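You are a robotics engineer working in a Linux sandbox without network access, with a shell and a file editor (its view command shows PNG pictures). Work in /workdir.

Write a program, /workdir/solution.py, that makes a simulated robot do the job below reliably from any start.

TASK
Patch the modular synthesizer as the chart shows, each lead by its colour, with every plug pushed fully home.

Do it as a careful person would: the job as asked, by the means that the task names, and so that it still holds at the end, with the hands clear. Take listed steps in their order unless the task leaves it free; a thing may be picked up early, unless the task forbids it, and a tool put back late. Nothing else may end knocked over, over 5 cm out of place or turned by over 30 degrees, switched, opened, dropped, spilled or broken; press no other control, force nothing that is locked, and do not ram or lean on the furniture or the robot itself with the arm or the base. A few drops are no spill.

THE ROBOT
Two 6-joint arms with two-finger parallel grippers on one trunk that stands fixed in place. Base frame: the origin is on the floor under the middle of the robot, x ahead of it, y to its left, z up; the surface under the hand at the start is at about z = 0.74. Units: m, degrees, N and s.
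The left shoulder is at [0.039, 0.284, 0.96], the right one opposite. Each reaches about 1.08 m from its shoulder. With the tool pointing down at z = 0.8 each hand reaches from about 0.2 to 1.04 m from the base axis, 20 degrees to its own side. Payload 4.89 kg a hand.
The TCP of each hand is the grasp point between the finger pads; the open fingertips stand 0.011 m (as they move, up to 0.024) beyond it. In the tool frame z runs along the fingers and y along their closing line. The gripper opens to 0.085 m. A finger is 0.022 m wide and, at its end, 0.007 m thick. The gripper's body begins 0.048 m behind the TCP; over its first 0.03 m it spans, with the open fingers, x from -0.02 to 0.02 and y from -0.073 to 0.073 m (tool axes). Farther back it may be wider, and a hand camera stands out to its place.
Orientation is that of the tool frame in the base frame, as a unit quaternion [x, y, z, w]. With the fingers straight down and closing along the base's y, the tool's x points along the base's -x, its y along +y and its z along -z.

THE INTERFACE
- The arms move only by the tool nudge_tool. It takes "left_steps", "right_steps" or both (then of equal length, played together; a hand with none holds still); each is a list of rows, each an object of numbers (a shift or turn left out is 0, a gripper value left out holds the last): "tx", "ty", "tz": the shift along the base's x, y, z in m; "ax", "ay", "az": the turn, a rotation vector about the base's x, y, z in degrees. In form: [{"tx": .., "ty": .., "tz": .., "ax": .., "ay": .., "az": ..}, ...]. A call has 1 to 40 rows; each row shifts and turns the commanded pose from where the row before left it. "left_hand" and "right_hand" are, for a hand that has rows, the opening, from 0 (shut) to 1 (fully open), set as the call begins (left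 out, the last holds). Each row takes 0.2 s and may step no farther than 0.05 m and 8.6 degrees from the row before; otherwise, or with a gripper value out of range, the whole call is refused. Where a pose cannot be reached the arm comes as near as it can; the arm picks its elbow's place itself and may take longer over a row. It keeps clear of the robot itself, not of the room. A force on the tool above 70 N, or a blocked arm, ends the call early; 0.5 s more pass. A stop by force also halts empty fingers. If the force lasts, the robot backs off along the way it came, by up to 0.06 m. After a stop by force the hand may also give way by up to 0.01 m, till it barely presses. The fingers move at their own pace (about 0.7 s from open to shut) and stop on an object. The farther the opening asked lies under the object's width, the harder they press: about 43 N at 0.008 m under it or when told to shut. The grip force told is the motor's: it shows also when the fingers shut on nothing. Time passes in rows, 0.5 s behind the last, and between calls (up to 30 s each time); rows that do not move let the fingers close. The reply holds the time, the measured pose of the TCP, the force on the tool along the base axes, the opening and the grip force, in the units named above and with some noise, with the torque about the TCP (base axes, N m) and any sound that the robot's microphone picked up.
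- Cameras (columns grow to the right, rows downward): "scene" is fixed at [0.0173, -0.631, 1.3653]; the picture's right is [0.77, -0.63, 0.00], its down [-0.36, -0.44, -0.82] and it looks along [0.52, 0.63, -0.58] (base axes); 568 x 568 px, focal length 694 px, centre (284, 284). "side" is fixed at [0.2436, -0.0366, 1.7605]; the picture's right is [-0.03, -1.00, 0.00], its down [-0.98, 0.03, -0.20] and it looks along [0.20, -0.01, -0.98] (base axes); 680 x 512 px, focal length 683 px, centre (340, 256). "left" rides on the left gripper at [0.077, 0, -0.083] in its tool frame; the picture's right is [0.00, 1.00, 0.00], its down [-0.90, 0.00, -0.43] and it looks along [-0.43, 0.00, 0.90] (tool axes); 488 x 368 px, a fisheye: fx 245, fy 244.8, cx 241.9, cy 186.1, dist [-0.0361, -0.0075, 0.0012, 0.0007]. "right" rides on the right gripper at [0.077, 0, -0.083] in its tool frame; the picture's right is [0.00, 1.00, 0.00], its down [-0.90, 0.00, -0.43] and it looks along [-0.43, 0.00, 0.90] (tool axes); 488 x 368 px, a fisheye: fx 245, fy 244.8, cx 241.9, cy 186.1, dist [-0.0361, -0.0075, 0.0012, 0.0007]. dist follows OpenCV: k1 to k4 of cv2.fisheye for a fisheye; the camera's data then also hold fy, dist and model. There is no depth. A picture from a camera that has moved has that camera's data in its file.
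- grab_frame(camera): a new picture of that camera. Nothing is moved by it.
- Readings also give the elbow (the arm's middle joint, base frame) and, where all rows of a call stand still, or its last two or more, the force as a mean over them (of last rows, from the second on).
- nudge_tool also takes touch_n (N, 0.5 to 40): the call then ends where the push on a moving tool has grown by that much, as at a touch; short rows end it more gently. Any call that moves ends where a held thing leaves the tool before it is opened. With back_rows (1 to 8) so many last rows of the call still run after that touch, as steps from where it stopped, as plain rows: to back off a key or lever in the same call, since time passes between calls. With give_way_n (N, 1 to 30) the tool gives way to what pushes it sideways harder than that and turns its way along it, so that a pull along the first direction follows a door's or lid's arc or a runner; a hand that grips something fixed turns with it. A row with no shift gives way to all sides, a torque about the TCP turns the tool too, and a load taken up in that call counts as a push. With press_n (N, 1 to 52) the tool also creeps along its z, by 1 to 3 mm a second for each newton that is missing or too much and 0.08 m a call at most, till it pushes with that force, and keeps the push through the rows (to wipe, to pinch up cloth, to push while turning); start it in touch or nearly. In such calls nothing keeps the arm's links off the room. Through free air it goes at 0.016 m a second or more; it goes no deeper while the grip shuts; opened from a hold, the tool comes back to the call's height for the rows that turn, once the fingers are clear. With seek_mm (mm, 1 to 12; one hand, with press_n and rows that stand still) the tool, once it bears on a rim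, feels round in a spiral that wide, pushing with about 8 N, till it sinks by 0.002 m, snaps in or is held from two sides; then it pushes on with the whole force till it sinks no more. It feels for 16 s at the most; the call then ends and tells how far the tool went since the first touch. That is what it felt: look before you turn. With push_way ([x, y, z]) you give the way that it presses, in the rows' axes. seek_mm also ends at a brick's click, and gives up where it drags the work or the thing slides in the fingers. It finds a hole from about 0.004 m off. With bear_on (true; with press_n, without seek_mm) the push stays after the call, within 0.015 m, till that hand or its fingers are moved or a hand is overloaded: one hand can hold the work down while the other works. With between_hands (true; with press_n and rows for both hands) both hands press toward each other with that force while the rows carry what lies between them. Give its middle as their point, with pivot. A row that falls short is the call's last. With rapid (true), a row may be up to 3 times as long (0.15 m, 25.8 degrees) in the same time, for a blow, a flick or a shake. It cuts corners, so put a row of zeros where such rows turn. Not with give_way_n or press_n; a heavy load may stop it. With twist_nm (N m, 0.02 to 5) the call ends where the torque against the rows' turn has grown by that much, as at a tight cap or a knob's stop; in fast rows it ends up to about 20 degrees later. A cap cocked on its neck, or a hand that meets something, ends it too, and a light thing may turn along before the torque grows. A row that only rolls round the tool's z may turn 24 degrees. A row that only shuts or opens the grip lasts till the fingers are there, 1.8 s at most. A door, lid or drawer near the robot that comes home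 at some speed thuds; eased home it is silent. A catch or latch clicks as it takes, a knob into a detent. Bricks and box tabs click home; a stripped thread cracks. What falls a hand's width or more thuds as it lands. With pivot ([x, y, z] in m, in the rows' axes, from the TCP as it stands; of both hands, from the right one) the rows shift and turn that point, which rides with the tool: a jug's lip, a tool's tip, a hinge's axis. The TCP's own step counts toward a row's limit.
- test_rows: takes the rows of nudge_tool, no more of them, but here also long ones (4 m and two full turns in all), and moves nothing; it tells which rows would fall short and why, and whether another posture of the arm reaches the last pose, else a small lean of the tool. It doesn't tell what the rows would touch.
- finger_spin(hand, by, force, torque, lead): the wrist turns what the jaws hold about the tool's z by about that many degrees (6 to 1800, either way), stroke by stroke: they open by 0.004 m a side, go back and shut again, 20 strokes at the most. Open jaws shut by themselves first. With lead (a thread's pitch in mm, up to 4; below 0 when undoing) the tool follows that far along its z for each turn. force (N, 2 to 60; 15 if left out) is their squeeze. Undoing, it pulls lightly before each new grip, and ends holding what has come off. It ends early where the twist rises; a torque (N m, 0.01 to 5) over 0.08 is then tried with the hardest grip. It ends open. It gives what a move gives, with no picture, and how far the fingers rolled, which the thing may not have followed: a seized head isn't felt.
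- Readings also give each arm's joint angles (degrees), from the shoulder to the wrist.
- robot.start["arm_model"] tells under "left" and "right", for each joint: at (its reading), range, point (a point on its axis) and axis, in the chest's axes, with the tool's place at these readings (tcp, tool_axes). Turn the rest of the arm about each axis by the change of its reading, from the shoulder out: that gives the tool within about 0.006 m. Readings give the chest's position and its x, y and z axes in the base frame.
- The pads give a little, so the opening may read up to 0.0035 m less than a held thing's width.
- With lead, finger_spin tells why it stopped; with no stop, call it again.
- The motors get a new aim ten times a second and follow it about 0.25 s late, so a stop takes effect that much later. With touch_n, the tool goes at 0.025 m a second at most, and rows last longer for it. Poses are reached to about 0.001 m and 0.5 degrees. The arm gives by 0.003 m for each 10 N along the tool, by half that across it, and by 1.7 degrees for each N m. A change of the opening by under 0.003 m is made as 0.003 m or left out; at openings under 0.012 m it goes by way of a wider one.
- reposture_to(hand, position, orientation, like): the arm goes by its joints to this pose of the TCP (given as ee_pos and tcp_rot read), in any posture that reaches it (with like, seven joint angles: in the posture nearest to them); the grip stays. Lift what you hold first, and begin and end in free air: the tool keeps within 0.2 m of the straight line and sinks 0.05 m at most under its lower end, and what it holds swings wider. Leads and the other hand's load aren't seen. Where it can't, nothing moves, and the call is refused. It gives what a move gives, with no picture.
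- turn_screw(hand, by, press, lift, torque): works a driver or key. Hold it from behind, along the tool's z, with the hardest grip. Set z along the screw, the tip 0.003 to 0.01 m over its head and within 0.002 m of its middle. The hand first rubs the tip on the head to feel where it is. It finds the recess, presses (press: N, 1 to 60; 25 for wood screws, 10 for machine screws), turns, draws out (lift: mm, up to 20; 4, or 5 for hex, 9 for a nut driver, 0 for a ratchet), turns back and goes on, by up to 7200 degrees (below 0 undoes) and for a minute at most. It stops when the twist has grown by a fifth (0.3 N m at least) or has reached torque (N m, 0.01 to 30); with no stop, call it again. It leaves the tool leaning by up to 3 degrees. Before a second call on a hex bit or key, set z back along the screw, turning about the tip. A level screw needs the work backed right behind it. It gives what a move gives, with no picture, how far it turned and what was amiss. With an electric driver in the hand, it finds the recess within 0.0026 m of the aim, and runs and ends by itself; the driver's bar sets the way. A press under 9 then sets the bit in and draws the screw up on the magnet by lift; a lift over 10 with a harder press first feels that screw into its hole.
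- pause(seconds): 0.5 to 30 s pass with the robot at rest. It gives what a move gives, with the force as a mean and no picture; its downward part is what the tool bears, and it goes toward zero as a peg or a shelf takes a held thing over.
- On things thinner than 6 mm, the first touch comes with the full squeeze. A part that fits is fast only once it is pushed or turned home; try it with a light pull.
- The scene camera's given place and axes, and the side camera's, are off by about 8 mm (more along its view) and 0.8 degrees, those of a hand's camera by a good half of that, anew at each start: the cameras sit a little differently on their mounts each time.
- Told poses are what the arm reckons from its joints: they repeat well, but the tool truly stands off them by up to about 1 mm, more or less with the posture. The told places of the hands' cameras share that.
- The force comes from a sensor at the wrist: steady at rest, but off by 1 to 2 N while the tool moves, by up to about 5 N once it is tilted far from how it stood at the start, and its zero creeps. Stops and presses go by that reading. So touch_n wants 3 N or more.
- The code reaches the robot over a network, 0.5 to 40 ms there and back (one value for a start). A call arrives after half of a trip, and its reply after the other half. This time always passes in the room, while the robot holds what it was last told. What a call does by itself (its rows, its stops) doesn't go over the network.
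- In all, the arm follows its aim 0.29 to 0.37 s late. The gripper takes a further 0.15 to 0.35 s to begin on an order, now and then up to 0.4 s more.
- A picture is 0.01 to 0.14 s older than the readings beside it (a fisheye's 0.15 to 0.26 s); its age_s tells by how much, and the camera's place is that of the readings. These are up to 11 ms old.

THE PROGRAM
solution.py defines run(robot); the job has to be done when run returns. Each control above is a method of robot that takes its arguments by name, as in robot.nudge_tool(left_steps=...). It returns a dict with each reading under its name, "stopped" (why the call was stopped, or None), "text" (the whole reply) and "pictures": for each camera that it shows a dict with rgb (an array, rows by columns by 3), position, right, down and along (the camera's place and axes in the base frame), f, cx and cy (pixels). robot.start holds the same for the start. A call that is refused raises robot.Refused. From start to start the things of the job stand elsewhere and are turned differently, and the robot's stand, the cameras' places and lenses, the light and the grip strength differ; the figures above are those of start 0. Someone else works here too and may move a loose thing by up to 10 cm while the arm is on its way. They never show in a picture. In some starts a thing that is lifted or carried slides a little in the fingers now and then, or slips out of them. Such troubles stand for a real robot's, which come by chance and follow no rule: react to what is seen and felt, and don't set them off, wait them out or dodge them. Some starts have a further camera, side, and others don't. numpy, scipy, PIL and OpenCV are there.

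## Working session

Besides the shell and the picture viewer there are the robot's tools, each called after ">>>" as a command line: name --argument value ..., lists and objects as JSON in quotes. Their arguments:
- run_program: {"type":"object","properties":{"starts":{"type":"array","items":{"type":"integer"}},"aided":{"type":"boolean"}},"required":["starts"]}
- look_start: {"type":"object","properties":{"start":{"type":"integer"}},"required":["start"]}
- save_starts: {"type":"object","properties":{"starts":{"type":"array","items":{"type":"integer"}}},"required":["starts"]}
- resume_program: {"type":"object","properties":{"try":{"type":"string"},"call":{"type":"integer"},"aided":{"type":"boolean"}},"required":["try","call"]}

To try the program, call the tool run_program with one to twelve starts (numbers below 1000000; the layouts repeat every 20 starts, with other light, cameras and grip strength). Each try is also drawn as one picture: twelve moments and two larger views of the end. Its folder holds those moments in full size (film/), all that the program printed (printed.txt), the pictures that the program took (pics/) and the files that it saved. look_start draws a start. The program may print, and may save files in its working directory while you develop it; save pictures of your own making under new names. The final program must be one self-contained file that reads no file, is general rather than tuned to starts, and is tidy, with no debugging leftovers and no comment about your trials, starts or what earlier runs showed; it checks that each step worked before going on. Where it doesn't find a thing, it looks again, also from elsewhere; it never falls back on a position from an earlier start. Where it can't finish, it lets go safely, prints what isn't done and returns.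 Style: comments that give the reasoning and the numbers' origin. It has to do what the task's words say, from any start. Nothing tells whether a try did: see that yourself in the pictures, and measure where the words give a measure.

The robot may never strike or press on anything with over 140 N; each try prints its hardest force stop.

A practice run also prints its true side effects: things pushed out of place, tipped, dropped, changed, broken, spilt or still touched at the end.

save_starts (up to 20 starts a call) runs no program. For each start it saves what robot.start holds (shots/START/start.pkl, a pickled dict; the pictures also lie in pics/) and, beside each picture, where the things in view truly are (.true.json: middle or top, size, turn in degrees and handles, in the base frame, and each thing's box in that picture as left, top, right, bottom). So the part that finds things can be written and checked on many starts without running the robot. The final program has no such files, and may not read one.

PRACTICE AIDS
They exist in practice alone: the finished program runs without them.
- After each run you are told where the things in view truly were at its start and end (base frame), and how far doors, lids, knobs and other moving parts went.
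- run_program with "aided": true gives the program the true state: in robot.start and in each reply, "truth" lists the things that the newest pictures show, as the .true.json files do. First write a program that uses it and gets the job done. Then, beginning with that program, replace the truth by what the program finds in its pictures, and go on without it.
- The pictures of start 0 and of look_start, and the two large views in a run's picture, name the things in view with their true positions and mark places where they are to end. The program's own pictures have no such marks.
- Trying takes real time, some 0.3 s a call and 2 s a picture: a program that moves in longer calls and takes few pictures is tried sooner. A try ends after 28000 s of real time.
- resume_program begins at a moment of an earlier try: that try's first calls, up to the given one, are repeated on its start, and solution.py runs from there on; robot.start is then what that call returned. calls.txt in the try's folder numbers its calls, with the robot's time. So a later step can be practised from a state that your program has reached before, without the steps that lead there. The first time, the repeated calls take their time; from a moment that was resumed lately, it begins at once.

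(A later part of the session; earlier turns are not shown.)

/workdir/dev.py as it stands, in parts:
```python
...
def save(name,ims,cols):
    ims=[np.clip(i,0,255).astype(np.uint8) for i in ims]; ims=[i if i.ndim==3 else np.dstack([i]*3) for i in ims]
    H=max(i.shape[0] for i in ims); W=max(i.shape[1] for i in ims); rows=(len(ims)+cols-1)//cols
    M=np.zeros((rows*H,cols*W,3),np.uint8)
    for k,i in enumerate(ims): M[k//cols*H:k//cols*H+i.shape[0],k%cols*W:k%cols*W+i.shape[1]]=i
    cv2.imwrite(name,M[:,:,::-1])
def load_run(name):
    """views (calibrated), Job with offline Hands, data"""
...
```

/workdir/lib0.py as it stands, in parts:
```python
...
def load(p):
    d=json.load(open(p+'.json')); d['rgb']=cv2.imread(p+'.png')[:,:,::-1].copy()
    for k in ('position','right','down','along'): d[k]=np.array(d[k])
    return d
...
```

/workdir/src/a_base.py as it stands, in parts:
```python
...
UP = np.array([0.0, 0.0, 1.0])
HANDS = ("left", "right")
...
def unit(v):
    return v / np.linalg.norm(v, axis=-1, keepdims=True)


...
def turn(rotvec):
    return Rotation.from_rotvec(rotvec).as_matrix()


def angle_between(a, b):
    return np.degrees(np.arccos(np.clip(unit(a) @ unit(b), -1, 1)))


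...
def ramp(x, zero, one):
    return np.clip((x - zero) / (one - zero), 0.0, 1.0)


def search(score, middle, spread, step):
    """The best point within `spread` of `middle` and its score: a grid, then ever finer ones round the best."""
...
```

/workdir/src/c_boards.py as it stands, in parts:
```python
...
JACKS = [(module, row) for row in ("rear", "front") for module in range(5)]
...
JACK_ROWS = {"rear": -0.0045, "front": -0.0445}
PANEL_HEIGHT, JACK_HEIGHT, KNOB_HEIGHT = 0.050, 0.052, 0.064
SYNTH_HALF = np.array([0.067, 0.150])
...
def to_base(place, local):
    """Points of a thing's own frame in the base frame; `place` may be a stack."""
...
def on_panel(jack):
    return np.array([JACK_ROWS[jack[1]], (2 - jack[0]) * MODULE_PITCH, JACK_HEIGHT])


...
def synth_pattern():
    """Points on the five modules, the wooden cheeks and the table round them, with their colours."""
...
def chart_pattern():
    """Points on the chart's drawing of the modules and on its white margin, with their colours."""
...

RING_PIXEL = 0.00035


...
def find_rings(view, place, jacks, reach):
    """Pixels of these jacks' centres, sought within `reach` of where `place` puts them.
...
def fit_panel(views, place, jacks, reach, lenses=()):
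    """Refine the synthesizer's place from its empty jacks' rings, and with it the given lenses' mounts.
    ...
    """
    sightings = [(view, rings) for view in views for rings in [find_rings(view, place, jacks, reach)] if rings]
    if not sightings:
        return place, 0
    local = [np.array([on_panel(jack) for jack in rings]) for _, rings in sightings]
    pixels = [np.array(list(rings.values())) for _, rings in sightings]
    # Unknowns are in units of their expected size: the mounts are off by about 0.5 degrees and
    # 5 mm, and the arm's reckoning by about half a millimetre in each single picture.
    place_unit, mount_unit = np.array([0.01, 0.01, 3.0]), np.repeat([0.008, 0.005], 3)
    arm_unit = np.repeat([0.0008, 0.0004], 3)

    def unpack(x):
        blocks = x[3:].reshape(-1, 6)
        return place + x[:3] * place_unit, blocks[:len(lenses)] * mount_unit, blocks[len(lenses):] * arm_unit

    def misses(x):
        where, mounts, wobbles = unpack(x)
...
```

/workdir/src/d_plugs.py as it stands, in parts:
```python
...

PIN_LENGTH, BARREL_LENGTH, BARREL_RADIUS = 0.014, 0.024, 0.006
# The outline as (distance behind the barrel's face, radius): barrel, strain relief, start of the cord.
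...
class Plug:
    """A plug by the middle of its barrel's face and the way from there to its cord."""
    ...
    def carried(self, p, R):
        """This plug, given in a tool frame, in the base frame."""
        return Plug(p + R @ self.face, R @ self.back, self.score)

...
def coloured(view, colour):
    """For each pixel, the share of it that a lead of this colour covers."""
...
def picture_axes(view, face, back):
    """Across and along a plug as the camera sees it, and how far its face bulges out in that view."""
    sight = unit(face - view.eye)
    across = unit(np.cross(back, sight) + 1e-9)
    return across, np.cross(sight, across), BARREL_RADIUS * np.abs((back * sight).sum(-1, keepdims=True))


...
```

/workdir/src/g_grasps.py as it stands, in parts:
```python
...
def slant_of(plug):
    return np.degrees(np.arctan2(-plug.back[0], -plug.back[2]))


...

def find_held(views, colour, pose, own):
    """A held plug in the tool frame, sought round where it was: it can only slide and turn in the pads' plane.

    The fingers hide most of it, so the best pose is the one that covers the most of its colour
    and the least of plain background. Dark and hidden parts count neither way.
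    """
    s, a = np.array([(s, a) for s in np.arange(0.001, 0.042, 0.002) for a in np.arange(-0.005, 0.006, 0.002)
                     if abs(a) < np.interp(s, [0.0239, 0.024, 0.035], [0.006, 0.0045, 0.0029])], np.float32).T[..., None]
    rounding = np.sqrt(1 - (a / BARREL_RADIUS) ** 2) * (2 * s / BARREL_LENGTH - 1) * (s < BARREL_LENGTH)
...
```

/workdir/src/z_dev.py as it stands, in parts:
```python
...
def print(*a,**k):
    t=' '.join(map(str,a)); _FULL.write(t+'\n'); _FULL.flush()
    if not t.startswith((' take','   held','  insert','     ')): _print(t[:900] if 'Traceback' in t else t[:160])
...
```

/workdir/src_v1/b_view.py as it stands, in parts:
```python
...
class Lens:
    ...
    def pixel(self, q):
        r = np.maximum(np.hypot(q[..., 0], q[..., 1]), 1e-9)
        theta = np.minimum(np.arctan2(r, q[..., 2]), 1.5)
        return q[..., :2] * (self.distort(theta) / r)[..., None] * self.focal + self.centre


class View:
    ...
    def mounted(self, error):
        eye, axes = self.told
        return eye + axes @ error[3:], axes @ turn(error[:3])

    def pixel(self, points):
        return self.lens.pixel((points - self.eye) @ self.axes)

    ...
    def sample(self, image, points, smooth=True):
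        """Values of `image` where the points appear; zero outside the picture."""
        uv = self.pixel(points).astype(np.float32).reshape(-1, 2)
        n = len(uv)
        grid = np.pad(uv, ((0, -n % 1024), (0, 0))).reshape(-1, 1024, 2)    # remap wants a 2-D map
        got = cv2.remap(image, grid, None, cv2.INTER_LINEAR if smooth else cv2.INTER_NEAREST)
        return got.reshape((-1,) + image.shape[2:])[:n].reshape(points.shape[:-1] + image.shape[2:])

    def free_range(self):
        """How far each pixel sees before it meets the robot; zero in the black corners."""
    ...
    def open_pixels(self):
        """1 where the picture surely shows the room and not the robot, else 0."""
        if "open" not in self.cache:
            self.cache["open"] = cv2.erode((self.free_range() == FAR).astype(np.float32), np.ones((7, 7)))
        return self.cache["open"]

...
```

```bash
cd /workdir; cat t9.py; cp -r src src_v2; python3 - <<'EOF'
s=open('/workdir/src/g_grasps.py').read()
i=s.index('def find_held')
s=s[:i]+'''def body_evidence(view, colour, faces, backs):
    """For stacks of poses: the colour that the barrel and relief cover, less the plain background that they cover.

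    Dark and hidden parts count neither way.
    """
    if ("body", colour) not in view.cache:
        share, clear = coloured(view, colour), cv2.dilate(view.free_range(), np.ones((3, 3))) > 0.3
        view.cache["body", colour] = (share - (1 - share) * ramp(view.rgb.max(-1), 0.4, 0.6) * clear).astype(np.float32)
    s, a = np.array([(s, a) for s in np.arange(0.001, 0.042, 0.002) for a in np.arange(-0.005, 0.006, 0.002)
                     if abs(a) < np.interp(s, [0.0239, 0.024, 0.035], [0.006, 0.0045, 0.0029])], np.float32).T[..., None]
    rounding = np.sqrt(1 - (a / BARREL_RADIUS) ** 2) * (2 * s / BARREL_LENGTH - 1) * (s < BARREL_LENGTH)
    across, along, bulge = picture_axes(view, faces, backs)
    points = faces[:, None] + s * backs[:, None] + a * across[:, None] + rounding * (bulge * along)[:, None]
    length = np.abs((backs * along).sum(-1)) + 0.3 * bulge[:, 0] / BARREL_RADIUS
    distance = np.linalg.norm(faces + BARREL_LENGTH / 2 * backs - view.eye, axis=1)
    return length * (distance.mean() / distance) ** 2 * view.sample(view.cache["body", colour], points).mean(1)


def pin_evidence(view, faces, backs):
    """For stacks of poses: near 1 where the picture has an edge along each side of the bare metal pin."""
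    if "slope" not in view.cache:
        down, right = np.gradient(np.log(cv2.GaussianBlur(view.rgb.mean(-1), (0, 0), 0.7) + 0.15))
        view.cache["slope"] = (np.dstack([right, down]) / (np.hypot(right, down) + 0.06)[..., None]).astype(np.float32)
    across = picture_axes(view, faces, backs)[0]
    axis = faces[:, None] - np.linspace(0.003, PIN_LENGTH - 0.002, 7)[:, None] * backs[:, None]
    along = unit(view.pixel(axis[:, 0]) - view.pixel(axis[:, -1]))[:, None]
    edges = []
    for side in (-PIN_RADIUS, PIN_RADIUS):
        slope = view.sample(view.cache["slope"], axis + side * across[:, None])
        edges.append(np.abs((slope * along[..., ::-1] * [1, -1]).sum(-1)) - np.abs((slope * along).sum(-1)))
    return (np.minimum(*edges) + np.mean(edges, axis=0)).mean(1) / 2


def find_held(views, colour, hand, own):
    """A held plug in the tool frame, sought round where it was.

    It mostly slides and turns in the pads' plane, but the soft pads also let it lean a few
    degrees out of it. The fingers hide most of the barrel, so the pin settles where the tip is.
    """
    def poses(x):
        backs = turn(x[:, 3:4] * [0, 1, 0]) @ unit(own.back * [1, 0, 1]) + x[:, 4:] * [0, 1, 0]
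        return own.middle * [1, 0, 1] + x[:, :3] - BARREL_LENGTH / 2 * backs, unit(backs)

    def score(x, pin_weight):
        faces, backs = poses(x)
        total = -0.01 * (x[:, 1] / 0.001) ** 2 - 0.01 * (x[:, 4] / 0.05) ** 2
        for view in views:
            p, R, _ = view.grippers[hand]
            placed_plugs = (p + faces @ R.T).astype(np.float32), (backs @ R.T).astype(np.float32)
            total += body_evidence(view, colour, *placed_plugs)
            if pin_weight:
                total += pin_weight * pin_evidence(view, *placed_plugs)
        return total

    rough, _ = search(lambda x: score(x, 0), np.zeros(5), (0.018, 0, 0.018, 1.0, 0), (0.003, 0.0004, 0.003, 0.2, 0.02))
    best, value = search(lambda x: score(x, PW), rough, (0.0036, 0, 0.0036, 0.36, 0.06), (0.0012, 0.001, 0.0012, 0.06, 0.06))
    return Plug(*(v[0] for v in poses(best[None])), value / len(views))
PW=0.2
'''
open('/workdir/src/g_grasps.py','w').write(s)
s=open('/workdir/src/d_plugs.py').read()
s=s.replace("PIN_LENGTH, BARREL_LENGTH, BARREL_RADIUS = 0.014, 0.024, 0.006","PIN_LENGTH, PIN_RADIUS, BARREL_LENGTH, BARREL_RADIUS = 0.014, 0.00175, 0.024, 0.006")
open('/workdir/src/d_plugs.py','w').write(s)
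EOF
cat > t9.py <<'EOF'
import sys,re
exec(open('dev.py').read())
PW=float(os.environ.get('PW',0.2))
E=[]; ims=[]
for run in sys.argv[1:]:
    vs,job=load_run(run); col=None
    for l in open(f'runs/{run}/log.txt'):
        m=re.match(r' take c\d+ v\d+ (\w+)',l)
        if m: col=m[1]
        m=re.match(r' +held v(\d+)',l)
        if not m: continue
        k=int(m[1]); V=[vs[k],vs[k+1]]; h=V[0].hand
        t0=time.time(); q=find_held(V,col,h,V[0].held[h]); dt=time.time()-t0
        w=q.carried(*V[0].grippers[h][:2]); c=w.face+0.0105*w.back
        t=min([t for t in V[0].truth+V[1].truth if t['name']==col+' plug'],key=lambda t:np.linalg.norm(c-t['centre']))
        e=(c-t['centre'])@V[0].grippers[h][1]*1000; e=(c-t['centre'])*1000; dtl=angle_between(w.back,UP)-t['tilt']
        E.append((*e,dtl))
        if abs(dtl)>2.5 or np.linalg.norm(e)>2.3:
            print(run,k,col,h,e.round(1),'tilt %.0f/%d'%(t['tilt']+dtl,t['tilt']),'slant %.0f lat %.0f y %.1f s %.2f'%(slant_of(q),np.degrees(q.back[1]),q.middle[1]*1000,q.score))
            for v in V:
                im=np.clip(v.rgb*150,0,255).astype(np.uint8); cc=np.round(v.pixel(w.face)); n=71 if v.hand==h else 51; z=204/n
                im=cv2.resize(cv2.getRectSubPix(im,(n,n),tuple(map(float,cc))),None,fx=z,fy=z,interpolation=cv2.INTER_CUBIC)
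                for P in (w.tip,w.face,w.face+0.024*w.back): cv2.circle(im,tuple(int(round(x)) for x in (v.pixel(P)-cc+(n-1)/2+0.5)*z-0.5),2,(0,255,255),-1)
                cv2.putText(im,run[-1]+' %d'%v.index,(4,16),0,0.5,(255,255,0),1); ims.append(im)
E=np.array(E); print(len(E),'mean',E.mean(0).round(2),'sd',E.std(0).round(2),'%.1fs'%dt)
if ims: save('v/a.png',ims[:24],6)
EOF
python3 t9.py 021_start0 022_start1 022_start2 022_start3 022_start4 022_start5
```

```text
exec(open('dev.py').read())
import re,sys
def explained2(views, colour, face, back, pin_w=0.15, side_w=1.0):
    s, a = np.array([(s, a) for s in np.arange(0.001, BARREL_LENGTH, 0.002) for a in (-0.005,-0.003,-0.001,0.001,0.003,0.005)]
                    + [(s, a) for s in np.arange(0.025,0.034,0.002) for a in (-0.003,-0.001,0.001,0.003)]
                    + [(s, a) for s in np.arange(0.035,0.042,0.002) for a in (-0.001,0.001)], np.float32).T[..., None]
    total = 0.0
    for k,view in enumerate(views):
        if ('ev',colour) not in view.cache:
            share = coloured(view, colour); value = view.rgb.max(-1)
            view.cache['ev',colour] = (share - (1 - share) * ramp(value, 0.4, 0.6) * (cv2.dilate(view.free_range(),np.ones((3,3))) > 0.3)).astype(np.float32)
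            view.cache['log'] = np.log(view.rgb.mean(-1) + 0.1)
        across, along, bulge = (v[:, None] for v in picture_axes(view, face, back))
        shorten = np.abs((back[:, None] * along).sum(-1,keepdims=True))
        # the barrel's ends bulge
        stretch = bulge * np.sqrt(1-(a/0.006)**2) * np.clip(s/0.012-1,-1,1)*(s<0.024)
        points = face[:, None] + s * back[:, None] + a * across + stretch*along
        scale = (np.linalg.norm(face[len(face)//2]*0+view.cache['mid'] - view.eye) / np.linalg.norm(face + 0.012 * back - view.eye, axis=1)) ** 2
        area = (shorten[:,0,0]+bulge[:,0,0]*0.785/0.012*0.8) * scale
        total = total + (side_w if k else 1)*area * view.sample(view.cache['ev',colour], points).mean(1)
        pin = face[:, None] - np.arange(0.005, 0.013, 0.0015, np.float32)[:, None] * back[:, None]
        c, l, r = (view.sample(view.cache['log'], pin + o * across).mean(1) for o in (0, -0.003, 0.003))
        if k: total = total + pin_w * ramp(np.maximum(np.minimum(l - c, r - c), np.minimum(c - l, c - r)), 0.0, 0.25)
    return total
def find_held2(views, colour, pose, own, **kw):
    for v in views: v.cache['mid']=own.carried(*pose).middle
    def poses(x):
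        backs = turn(x[:, 3:] * [0, 1, 0]) @ own.back
        faces = own.face*[1,0,1] + x[:, :3]
        return (pose[0] + faces @ pose[1].T).astype(np.float32), (backs @ pose[1].T).astype(np.float32)
    def grid(c, half, step):
        axes = [a + s * np.arange(-h, h + 1) for a, h, s in zip(c, half, step)]
        return np.stack(np.meshgrid(*axes), -1).reshape(-1, 4)
    step = np.array([0.002, 0.0006, 0.002, np.radians(8)])
    x = grid(np.zeros(4), (9, 0, 9, 7), step)
    for keep in (20, 5, 1, 1):
        g = explained2(views,colour,*poses(x),**kw)
        best = x[np.argsort(-g)[:keep]]
        step = step / [2, 1.5, 2, 2]
        x = np.concatenate([grid(b, (1, 1, 1, 1), step) for b in best])
    face, back = poses(best)
    return Plug(face[0].astype(float), back[0].astype(float), g.max()).seen_from(*pose)
def cases(runs):
    for run in runs:
        vs,job=load_run(run); colour=None
        for l in open((glob.glob(f'runs/{run}/log.txt')+[f'runs/{run}/printed.txt'])[0]):
            m=re.match(r' *take c\d+ v\d+ (\w+) ',l)
            if m: colour=m[1]
            m=re.match(r' *held v(\d+)',l)
            if m: i=int(m[1]); yield run,i,colour,[vs[i],vs[i+1]]
def terr(q,c,v):
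    cc=q.face+0.0105*q.back; t=min([t for t in v.truth if t['name']==c+' plug'],key=lambda t:np.linalg.norm(cc-t['centre']))
    return np.append((cc-t['centre'])*1000,angle_between(q.back,UP)-t['tilt'])
if __name__=='__main__':
    C=list(cases(sys.argv[1:]))
    for name,f in (('src',find_held),):
        rng=np.random.default_rng(0); E=[]
        for run,i,c,V in C:
            v=V[0]; own=v.held[v.hand]; pose=v.grippers[v.hand][:2]
            for k in range(2):
                o=own
                if k:
                    b=turn(np.array([0,np.radians(rng.uniform(-30,30)),0]))@own.back
                    o=Plug(own.middle+rng.uniform(-.008,.008,3)*[1,0,1]-0.012*b,b)
                r=f(V,c,pose,o); E.append(terr(r.carried(*pose),c,V[1]))
                if name!='old' and (abs(E[-1][3])>6 or np.linalg.norm(E[-1][:3])>3): print('  ',run,i,c,k,E[-1].round(1),'%.2f'%r.score)
        E=np.array(E); print(name,len(E),'mean',E.mean(0).round(1),'rms',np.sqrt((E**2).mean(0)).round(1),'max',np.abs(E).max(0).round(1))Traceback (most recent call last):
  File "/workdir/t9.py", line 7, in <module>
    for l in open(f'runs/{run}/log.txt'):
             ~~~~^^^^^^^^^^^^^^^^^^^^^^^
FileNotFoundError: [Errno 2] No such file or directory: 'runs/021_start0/log.txt'
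```

View /workdir/v/a.png

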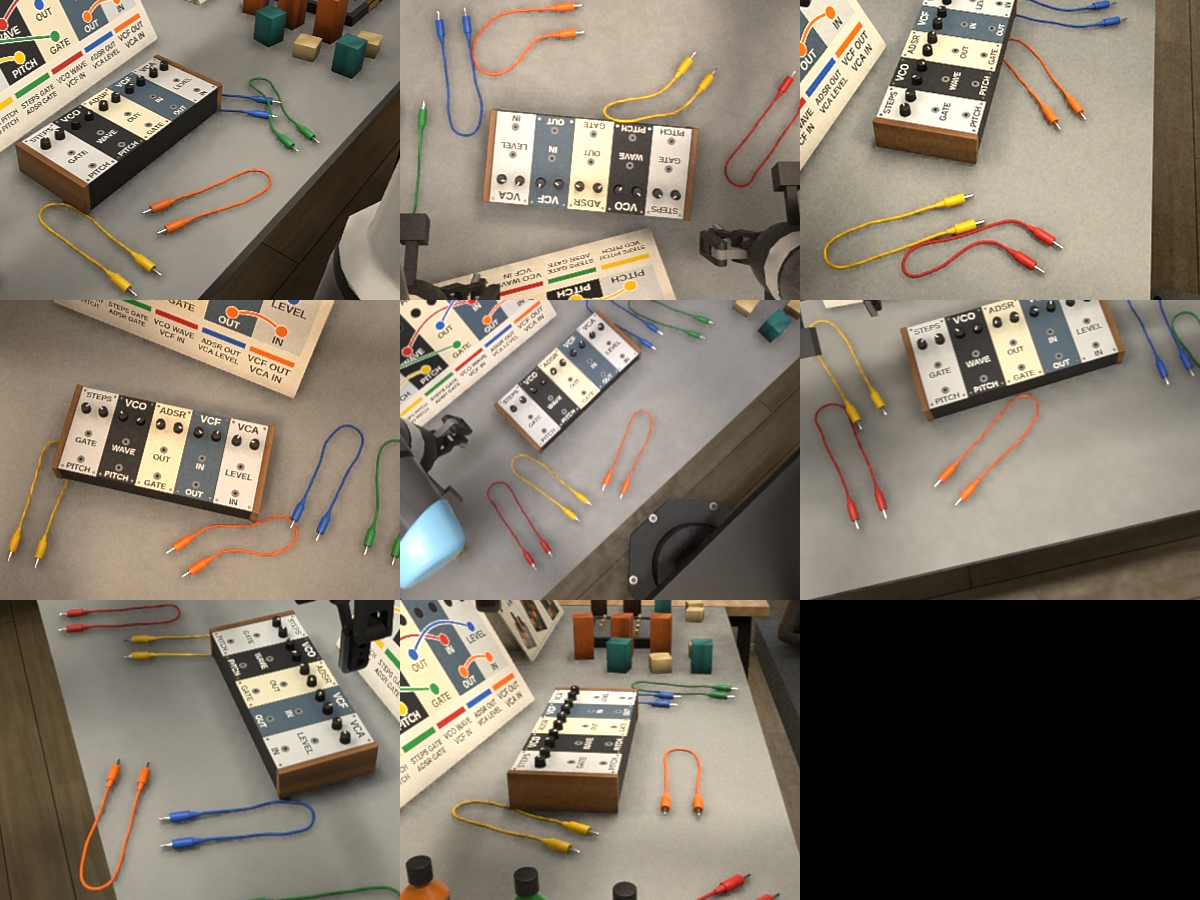

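```bash
cd /workdir; cp runs/021_start0/printed.txt runs/021_start0/log.txt; sed -i "s/r' take c/r' *take c/; s/r' +held/r' *held/" t9.py; python3 t9.py 021_start0 022_start1 022_start2 022_start3 022_start4 022_start5
```

```text
022_start1 54 blue left [-1.2 -0.1  0.4] tilt 9/6 slant 53 lat 2 y -0.6 s 0.57
022_start2 31 red left [-1.9 -0.5  1.4] tilt 1/1 slant 46 lat 1 y 0.0 s 0.72
022_start4 50 blue right [-2.5 -0.1 -0.3] tilt 1/1 slant 46 lat 0 y -0.0 s 0.64
65 mean [-0.87 -0.08  0.45  0.36] sd [0.63 0.56 0.44 0.79] 0.6s
```

```bash
cd /workdir; cat > t8.py <<'EOF'
import sys,re
exec(open('dev.py').read())
for run in sys.argv[1:]:
    vs,job=load_run(run); col=None; out=[]
    for l in open(f'runs/{run}/log.txt'):
        m=re.match(r' *take c\d+ v\d+ (\w+)',l)
        if m: col=m[1]
        m=re.match(r' *held v(\d+)',l)
        if not m: continue
        k=int(m[1]); V=[vs[k],vs[k+1]]; h=V[0].hand; p,R,_=V[0].grippers[h]
        t=min([t for t in V[0].truth+V[1].truth if t['name']==col+' plug'],key=lambda t:np.linalg.norm(p-t['centre']))
        if t['tilt']>1: continue
        face=np.array(t['centre'])-0.0105*UP; o=np.arange(-30,31)*1e-4
        r=[]
        for v,d in ((V[0],R[:,1]),(V[1],np.cross(R[:,1],UP))):
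            F=(face+o[:,None]*d); B=np.tile(UP,(len(o),1))
            e=pin_evidence(v,F,B); b=body_evidence(v,col,F,B); r+=[o[e.argmax()]*1000,o[b.argmax()]*1000]
        print(run[-1],h[0],col,np.round(r,1),V[1].pixel(face).round(),((face-p)@R)[1].round(4))
    print({h:(vs[k].lens.mount*1000).round(1) for h,k in (('l',0),('r',1))})
EOF
python3 t8.py 021_start0 022_start1 022_start2 022_start3 022_start4 022_start5
```

```text
0 r blue [ 0.8  0.8 -1.3 -0.5] [ 82. 238.] -0.0008
0 l green [-0.9 -0.5 -1.2 -1.2] [400. 228.] 0.0002
0 r orange [ 0.3  0.4 -0.4 -0.6] [ 77. 238.] -0.0002
0 l yellow [-0.8 -0.2 -2.  -1.5] [394. 230.] 0.0
0 r yellow [-0.3 -0.4 -1.2 -0.6] [ 75. 238.] 0.0004
{'l': array([-2. ,  0.8,  8.3,  2.1, -4.1, 14.1]), 'r': array([-2.9, -0.1,  2.3, -5.7, -2.1, -3.3])}
1 l red [ 1.9  0.4 -2.3 -1. ] [383. 232.] -0.0006
1 l blue [-1.6 -0.1 -1.5 -0.5] [389. 229.] 0.0004
{'l': array([-7.9, -8.2,  8.9,  2.4, -0.1, -0.4]), 'r': array([ 2.4,  6.4,  7.5, 10.2,  0.2,  3.6])}
2 l red [-0.6 -0.3 -1.8 -1.6] [389. 225.] 0.0005
2 r blue [ 1.1  0.5 -0.6 -0.6] [ 93. 230.] -0.0002
2 r green [ 0.4  0.6 -0.6 -1. ] [ 92. 234.] -0.0007
2 l orange [ 0.1  0.3 -1.1 -0.4] [397. 221.] 0.0001
2 r orange [-0.2  0.  -1.2 -0.9] [ 92. 232.] -0.0003
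2 l yellow [-0.5 -0.3 -1.7 -1.4] [390. 226.] 0.0006
{'l': array([-4.4, -5.9, -2.3,  0.5, -2.4,  2.2]), 'r': array([-8.9, -1.7, -0.6,  1.1,  3.6, -1.9])}
3 r red [-0.4 -0.4 -0.5  0.4] [ 87. 227.] -0.0001
3 r blue [-0.5 -0.6  0.2  0.4] [ 87. 226.] 0.0002
{'l': array([ 9. , -0.2, -1.5, -0.5,  4.9,  0.5]), 'r': array([-0.5, -0.8,  4.9, -0.8,  0.5, 14.6])}
4 l red [-1.4 -1.2 -1.4 -0.9] [382. 229.] 0.0012
4 r blue [ 0.8  1.  -2.1 -2. ] [ 94. 222.] -0.001
4 r orange [-2.6  0.3 -1.1 -0.6] [ 87. 221.] -0.0001
4 l yellow [ 2.8  0.  -1.7 -0.8] [388. 227.] 0.0001
4 l yellow [ 2.5 -0.3 -1.2 -0.2] [388. 227.] 0.0006
4 l yellow [ 2.8  0.  -0.9 -0.3] [388. 229.] 0.0002
{'l': array([-9.6, -3.7,  2.4,  1. ,  7. , -2.2]), 'r': array([-9.5,  8.4,  3.5,  6.2,  0.3, -2.3])}
5 l red [-0.4 -0.1 -1.2 -0.7] [391. 226.] 0.0001
{'l': array([ 3.4,  5.6,  3.6,  0.5,  3.2, -0.8]), 'r': array([-4.4, -5.2,  0.4,  1.4,  5.1, -2.6])}
```

```bash
cd /workdir; cat > t8.py <<'EOF'
import sys,re
exec(open('dev.py').read())
for run in sys.argv[1:]:
    vs,job=load_run(run); 
    S=[(v,r) for v in vs[6:18] for r in [find_rings(v,job.synth,JACKS,0.004)] if r]
    for free in ('h','f','hf','hfp','hfpc'):
        def un(x): return job.synth+x[:3]*[.01,.01,3],{'left':x[3:9],'right':x[9:15]},x[15]*.003*('h' in free),x[16]*.02*('f' in free),x[17]*.01*('p' in free),x[18:20]*('c' in free),x[20:].reshape(-1,6)
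        def res(x):
            pl,m,h,f,pitch,c,w=un(x); out=[x]
            for (v,r),wb in zip(S,w):
                e,A=v.mounted(m[v.hand]*np.repeat([.008,.005],3)+wb*np.repeat([.0008,.0004],3))
                uv=v.lens.pixel((to_base(pl,np.array([on_panel(j) for j in r])*[1,1+pitch,1]+h*UP)-e)@A)
                uv=(uv-v.lens.centre)*(1+f)+v.lens.centre+c
                d=(uv-np.array(list(r.values())))/0.2; out.append((d/(1+(d*d).sum(1,keepdims=True)/9)**.25).ravel())
            return np.concatenate(out)
        o=optimize.least_squares(res,np.zeros(20+6*len(S)),max_nfev=20); pl,m,h,f,pitch,c,w=un(o.x)
        print(run[-1],free,'cost %.0f n %d h %.2f f %.4f pitch %.4f'%(o.cost,sum(len(r) for _,r in S),h*1000,f,pitch),c.round(2),'mz',[(round(m[k][5]*5,1),round(vs[i].lens.mount[5]*1000,1)) for i,k in enumerate(HANDS)],((pl-job.synth)*[1000,1000,1]).round(1))
EOF
python3 t8.py 021_start0 022_start1 022_start2 022_start5
```

```text
0 h cost 34 n 118 h -0.34 f -0.0000 pitch 0.0000 [0. 0.] mz [(np.float64(14.3), np.float64(14.1)), (np.float64(-3.0), np.float64(-3.3))] [ 0.7  0.3 -0.1]
0 f cost 34 n 118 h 0.00 f 0.0001 pitch 0.0000 [ 0. -0.] mz [(np.float64(14.0), np.float64(14.1)), (np.float64(-3.3), np.float64(-3.3))] [ 0.7  0.3 -0.1]
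0 hf cost 33 n 118 h -0.36 f 0.0006 pitch -0.0000 [-0.  0.] mz [(np.float64(14.1), np.float64(14.1)), (np.float64(-3.2), np.float64(-3.3))] [ 0.7  0.3 -0.1]
0 hfp cost 33 n 118 h -0.36 f 0.0012 pitch -0.0011 [-0. -0.] mz [(np.float64(14.2), np.float64(14.1)), (np.float64(-3.1), np.float64(-3.3))] [ 0.7  0.3 -0.1]
0 hfpc cost 33 n 118 h -0.36 f 0.0012 pitch -0.0011 [0.36 0.05] mz [(np.float64(14.2), np.float64(14.1)), (np.float64(-3.1), np.float64(-3.3))] [ 0.7  0.3 -0.1]
1 h cost 32 n 119 h -0.59 f 0.0000 pitch 0.0000 [0. 0.] mz [(np.float64(0.1), np.float64(-0.4)), (np.float64(4.1), np.float64(3.6))] [ 0.   0.  -0.1]
1 f cost 33 n 119 h 0.00 f 0.0005 pitch 0.0000 [-0.  0.] mz [(np.float64(-0.5), np.float64(-0.4)), (np.float64(3.5), np.float64(3.6))] [ 0.   0.  -0.1]
1 hf cost 32 n 119 h -0.61 f 0.0011 pitch -0.0000 [0. 0.] mz [(np.float64(-0.2), np.float64(-0.4)), (np.float64(3.8), np.float64(3.6))] [ 0.   0.  -0.1]
1 hfp cost 30 n 119 h -0.62 f 0.0018 pitch -0.0015 [-0. -0.] mz [(np.float64(0.0), np.float64(-0.4)), (np.float64(4.0), np.float64(3.6))] [ 0.   0.  -0.1]
1 hfpc cost 30 n 119 h -0.62 f 0.0019 pitch -0.0015 [ 0.57 -0.07] mz [(np.float64(-0.0), np.float64(-0.4)), (np.float64(4.0), np.float64(3.6))] [ 0.   0.  -0.1]
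2 h cost 35 n 120 h -0.58 f 0.0000 pitch 0.0000 [-0. -0.] mz [(np.float64(2.6), np.float64(2.2)), (np.float64(-1.4), np.float64(-1.9))] [0.4 0.1 0.2]
2 f cost 36 n 120 h -0.00 f -0.0005 pitch 0.0000 [ 0. -0.] mz [(np.float64(2.3), np.float64(2.2)), (np.float64(-1.8), np.float64(-1.9))] [0.4 0.1 0.2]
2 hf cost 35 n 120 h -0.58 f 0.0002 pitch -0.0000 [ 0. -0.] mz [(np.float64(2.6), np.float64(2.2)), (np.float64(-1.5), np.float64(-1.9))] [0.4 0.1 0.2]
2 hfp cost 34 n 120 h -0.59 f 0.0008 pitch -0.0016 [0. 0.] mz [(np.float64(2.8), np.float64(2.2)), (np.float64(-1.3), np.float64(-1.9))] [0.4 0.1 0.2]
2 hfpc cost 32 n 120 h -0.58 f 0.0002 pitch -0.0016 [ 0.74 -0.37] mz [(np.float64(2.9), np.float64(2.2)), (np.float64(-1.2), np.float64(-1.9))] [0.4 0.2 0.2]
5 h cost 43 n 119 h -0.73 f -0.0000 pitch -0.0000 [-0.  0.] mz [(np.float64(-0.2), np.float64(-0.8)), (np.float64(-2.0), np.float64(-2.6))] [ 0.4 -0.2 -0.1]
5 f cost 45 n 119 h -0.00 f -0.0011 pitch 0.0000 [0. 0.] mz [(np.float64(-0.5), np.float64(-0.8)), (np.float64(-2.3), np.float64(-2.6))] [ 0.4 -0.2 -0.1]
5 hf cost 43 n 119 h -0.72 f -0.0002 pitch -0.0000 [-0. -0.] mz [(np.float64(-0.1), np.float64(-0.8)), (np.float64(-1.9), np.float64(-2.6))] [ 0.4 -0.2 -0.1]
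5 hfp cost 41 n 119 h -0.73 f 0.0005 pitch -0.0019 [0. 0.] mz [(np.float64(0.1), np.float64(-0.8)), (np.float64(-1.7), np.float64(-2.6))] [ 0.4 -0.2 -0.1]
5 hfpc cost 41 n 119 h -0.74 f 0.0008 pitch -0.0019 [0.38 0.15] mz [(np.float64(0.0), np.float64(-0.8)), (np.float64(-1.8), np.float64(-2.6))] [ 0.4 -0.2 -0.1]
```

```bash
cd /workdir; python3 - <<'EOF'
def sub(f,a,b):
    s=open(f).read(); assert s.count(a)==1,(f,a,s.count(a)); open(f,'w').write(s.replace(a,b))
C='src/c_boards.py'
sub(C,"0.050, 0.052, 0.064","0.050, 0.0515, 0.064")
sub(C,'''RING_PIXEL = 0.00035
''','''def fine_contrast(view):
    """Letters and edges without the shading behind them, between -1 and 1; zero on the robot."""
    if "fine" not in view.cache:
        log = np.log(view.rgb.mean(-1) + 0.1)
        view.cache["fine"] = np.tanh(4 * (cv2.GaussianBlur(log, (0, 0), 0.8) - cv2.GaussianBlur(log, (0, 0), 3.0))) * view.open_pixels()
    return view.cache["fine"]


class Lettering:
    """The print on the bare panel, learnt from pictures. It still fixes the place when most jacks are filled."""

    def __init__(self, views, place):
        spots = np.stack(np.meshgrid(np.arange(-0.064, 0.012, 0.0015), np.arange(-0.138, 0.139, 0.0015), PANEL_HEIGHT), -1).reshape(-1, 3)
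        shades = np.mean([view.sample(fine_contrast(view), to_base(place, spots)) for view in views], axis=0)
        # Half the spots are the darkest and half the lightest, so that plain darkness matches nothing.
        keep = np.argsort(shades)[np.r_[0:1200:3, -1200:0:3]]
        self.spots, self.shades = spots[keep], np.sign(shades[keep]).astype(np.float32)

    def locate(self, views, middle):
        """The best place within 12 mm and 5 degrees of `middle`, and its score."""
        def score(places):
            points = to_base(places.astype(np.float32), self.spots)
            return np.mean([view.sample(fine_contrast(view), points) @ self.shades for view in views], axis=0) / len(self.shades)

        return search(score, middle, (0.012, 0.012, 5), (0.002, 0.002, 1.0))


RING_PIXEL = 0.00035
''')
sub(C,"np.array([0.01, 0.01, 3.0]), np.repeat","reach * np.array([0.5, 0.5, 200]), np.repeat")
EOF
cat > t8.py <<'EOF'
import sys,re
exec(open('dev.py').read())
for run in sys.argv[1:]:
    vs,job=load_run(run); d=pickle.load(open(f'runs/{run}/views.pkl','rb')); place=d['snaps'][0][1]['job']['synth']
    place,ag=fit_panel(vs[6:18],place,JACKS,0.004); L=Lettering(vs[6:18],place)
    print(run,place,ag,'scores',[round(locate(vs[2:6],p,m,(0.02,0.02,8))[1],2) for p,m in ((synth_pattern(),place),(chart_pattern(),job.chart))])
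    ks=[int(m[1]) for l in open(f'runs/{run}/log.txt') for m in [re.match(r' *held v(\d+)',l)] if m]
    for k in ks[:2]+ks[3:19:2]:
        V=[vs[k],vs[k+1]]; t0=time.time()
        rough,sc=locate(V,synth_pattern(),place,(0.12,0.12,24))
        a,b=L.locate(V,place),L.locate(V,rough); f=max(a,b,key=lambda x:x[1])
        S=[s for n,s in d['snaps'] if n<V[0].call][-1]['job']['seated']
        r,ag=fit_panel(V,f[0],[j for j in JACKS if j not in S],0.003)
        K=[1000,1000,1]; print(' ',k,'rough',((rough-place)*K).round(1),'%.2f'%sc,'fine',((f[0]-place)*K).round(1),'%.2f %.2f'%(a[1],b[1]),'rings',((r-place)*K).round(1),ag,'%.1fs'%(time.time()-t0))
EOF
python3 t8.py 022_start2 022_start3 022_start4
```

```text
022_start2 [ 0.5377 -0.0885 20.282 ] 120 scores [0.85, 0.8]
  31 rough [-6. -3.  0.] 0.68 fine [0.8 0.3 0. ] 0.50 0.50 rings [-0.4  0.1 -0. ] 20 1.3s
  33 rough [-4.5  0.   1. ] 0.72 fine [0.5 0.3 0. ] 0.53 0.53 rings [-0.4  0.1 -0. ] 18 1.2s
  51 rough [-6.  -1.5  0. ] 0.69 fine [0.8 0.3 0. ] 0.51 0.51 rings [-0.3 -0.3  0. ] 16 1.3s
  68 rough [-6.  -1.5  0. ] 0.67 fine [0.8 0.  0. ] 0.55 0.55 rings [-0.3 -0.   0.1] 12 1.2s
  72 rough [-3.  -1.5 -1. ] 0.70 fine [ 0.8 -0.3  0. ] 0.54 0.54 rings [-0.2 -0.2 -0. ] 12 1.2s
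  79 rough [-6.  -1.5  0. ] 0.67 fine [0.8 0.  0. ] 0.52 0.52 rings [-0.3 -0.1  0.1] 12 1.2s
  83 rough [-3.  -1.5 -1. ] 0.70 fine [ 1.   0.  -0.1] 0.53 0.53 rings [ 0.  -0.1 -0.1] 12 1.4s
  100 rough [ 4.5  3.  -1. ] 0.61 fine [ 1.   1.3 -0.1] 0.48 0.48 rings [-0.4  0.1 -0.1] 6 1.5s
  117 rough [-7.5 -1.5 -1. ] 0.57 fine [ 1.2  0.  -0.2] 0.51 0.51 rings [ 0.   0.  -0.2] 4 1.5s
022_start3 [ 0.4428  0.0249 -1.176 ] 118 scores [0.86, 0.84]
  31 rough [3. 0. 0.] 0.71 fine [0.7 0.3 0. ] 0.60 0.60 rings [-0.2  0.1  0.1] 20 1.2s
  33 rough [-3.   1.5  1. ] 0.72 fine [0.7 0.3 0.1] 0.58 0.58 rings [-0.3  0.1  0.1] 18 0.9s
  51 rough [-24.   13.5 -10. ] 0.68 fine [-20.3  11.7 -10.4] 0.20 0.58 rings [-21.6  11.6 -10.3] 14 0.9s
  60 rough [-24.   13.5 -10. ] 0.70 fine [-20.5  11.7 -10.4] 0.20 0.60 rings [-21.6  11.5 -10.3] 14 0.9s
022_start4 [0.5577 0.0057 4.1546] 118 scores [0.85, 0.79]
  31 rough [1.5 0.  0. ] 0.70 fine [0.2 0.  0. ] 0.54 0.54 rings [-0.3 -0.1  0. ] 20 1.0s
  33 rough [1.5 0.  0. ] 0.68 fine [0.5 0.3 0. ] 0.53 0.53 rings [-0.3  0.1  0. ] 18 1.1s
  50 rough [-6.  -1.5 -1. ] 0.67 fine [0.8 0.3 0. ] 0.53 0.53 rings [-0.2  0.   0. ] 14 1.0s
  76 rough [-1.5  0.  -2. ] 0.62 fine [ 0.8 -0.5  0. ] 0.52 0.52 rings [-0.2 -0.4  0. ] 9 1.1s
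  93 rough [-1.5 -1.5 -1. ] 0.57 fine [0.8 0.3 0.1] 0.50 0.50 rings [-0.1 -0.1 -0. ] 5 1.0s
  113 rough [-31.5 -15.   11. ] 0.59 fine [-21.5 -13.7  11. ] 0.21 0.50 rings [-22.1 -13.6  11.1] 4 1.0s
  117 rough [-33. -15.  11.] 0.58 fine [-21.5 -13.7  11.1] 0.20 0.50 rings [-22.1 -13.7  11.2] 4 1.1s
  121 rough [-31.5 -16.5  11. ] 0.59 fine [-21.5 -13.7  11.1] 0.21 0.51 rings [-22.2 -13.5  11.3] 4 1.2s
  125 rough [-31.5 -16.5  11. ] 0.58 fine [-21.5 -14.   11. ] 0.21 0.52 rings [-21.9 -13.6  11.3] 4 1.4s
```

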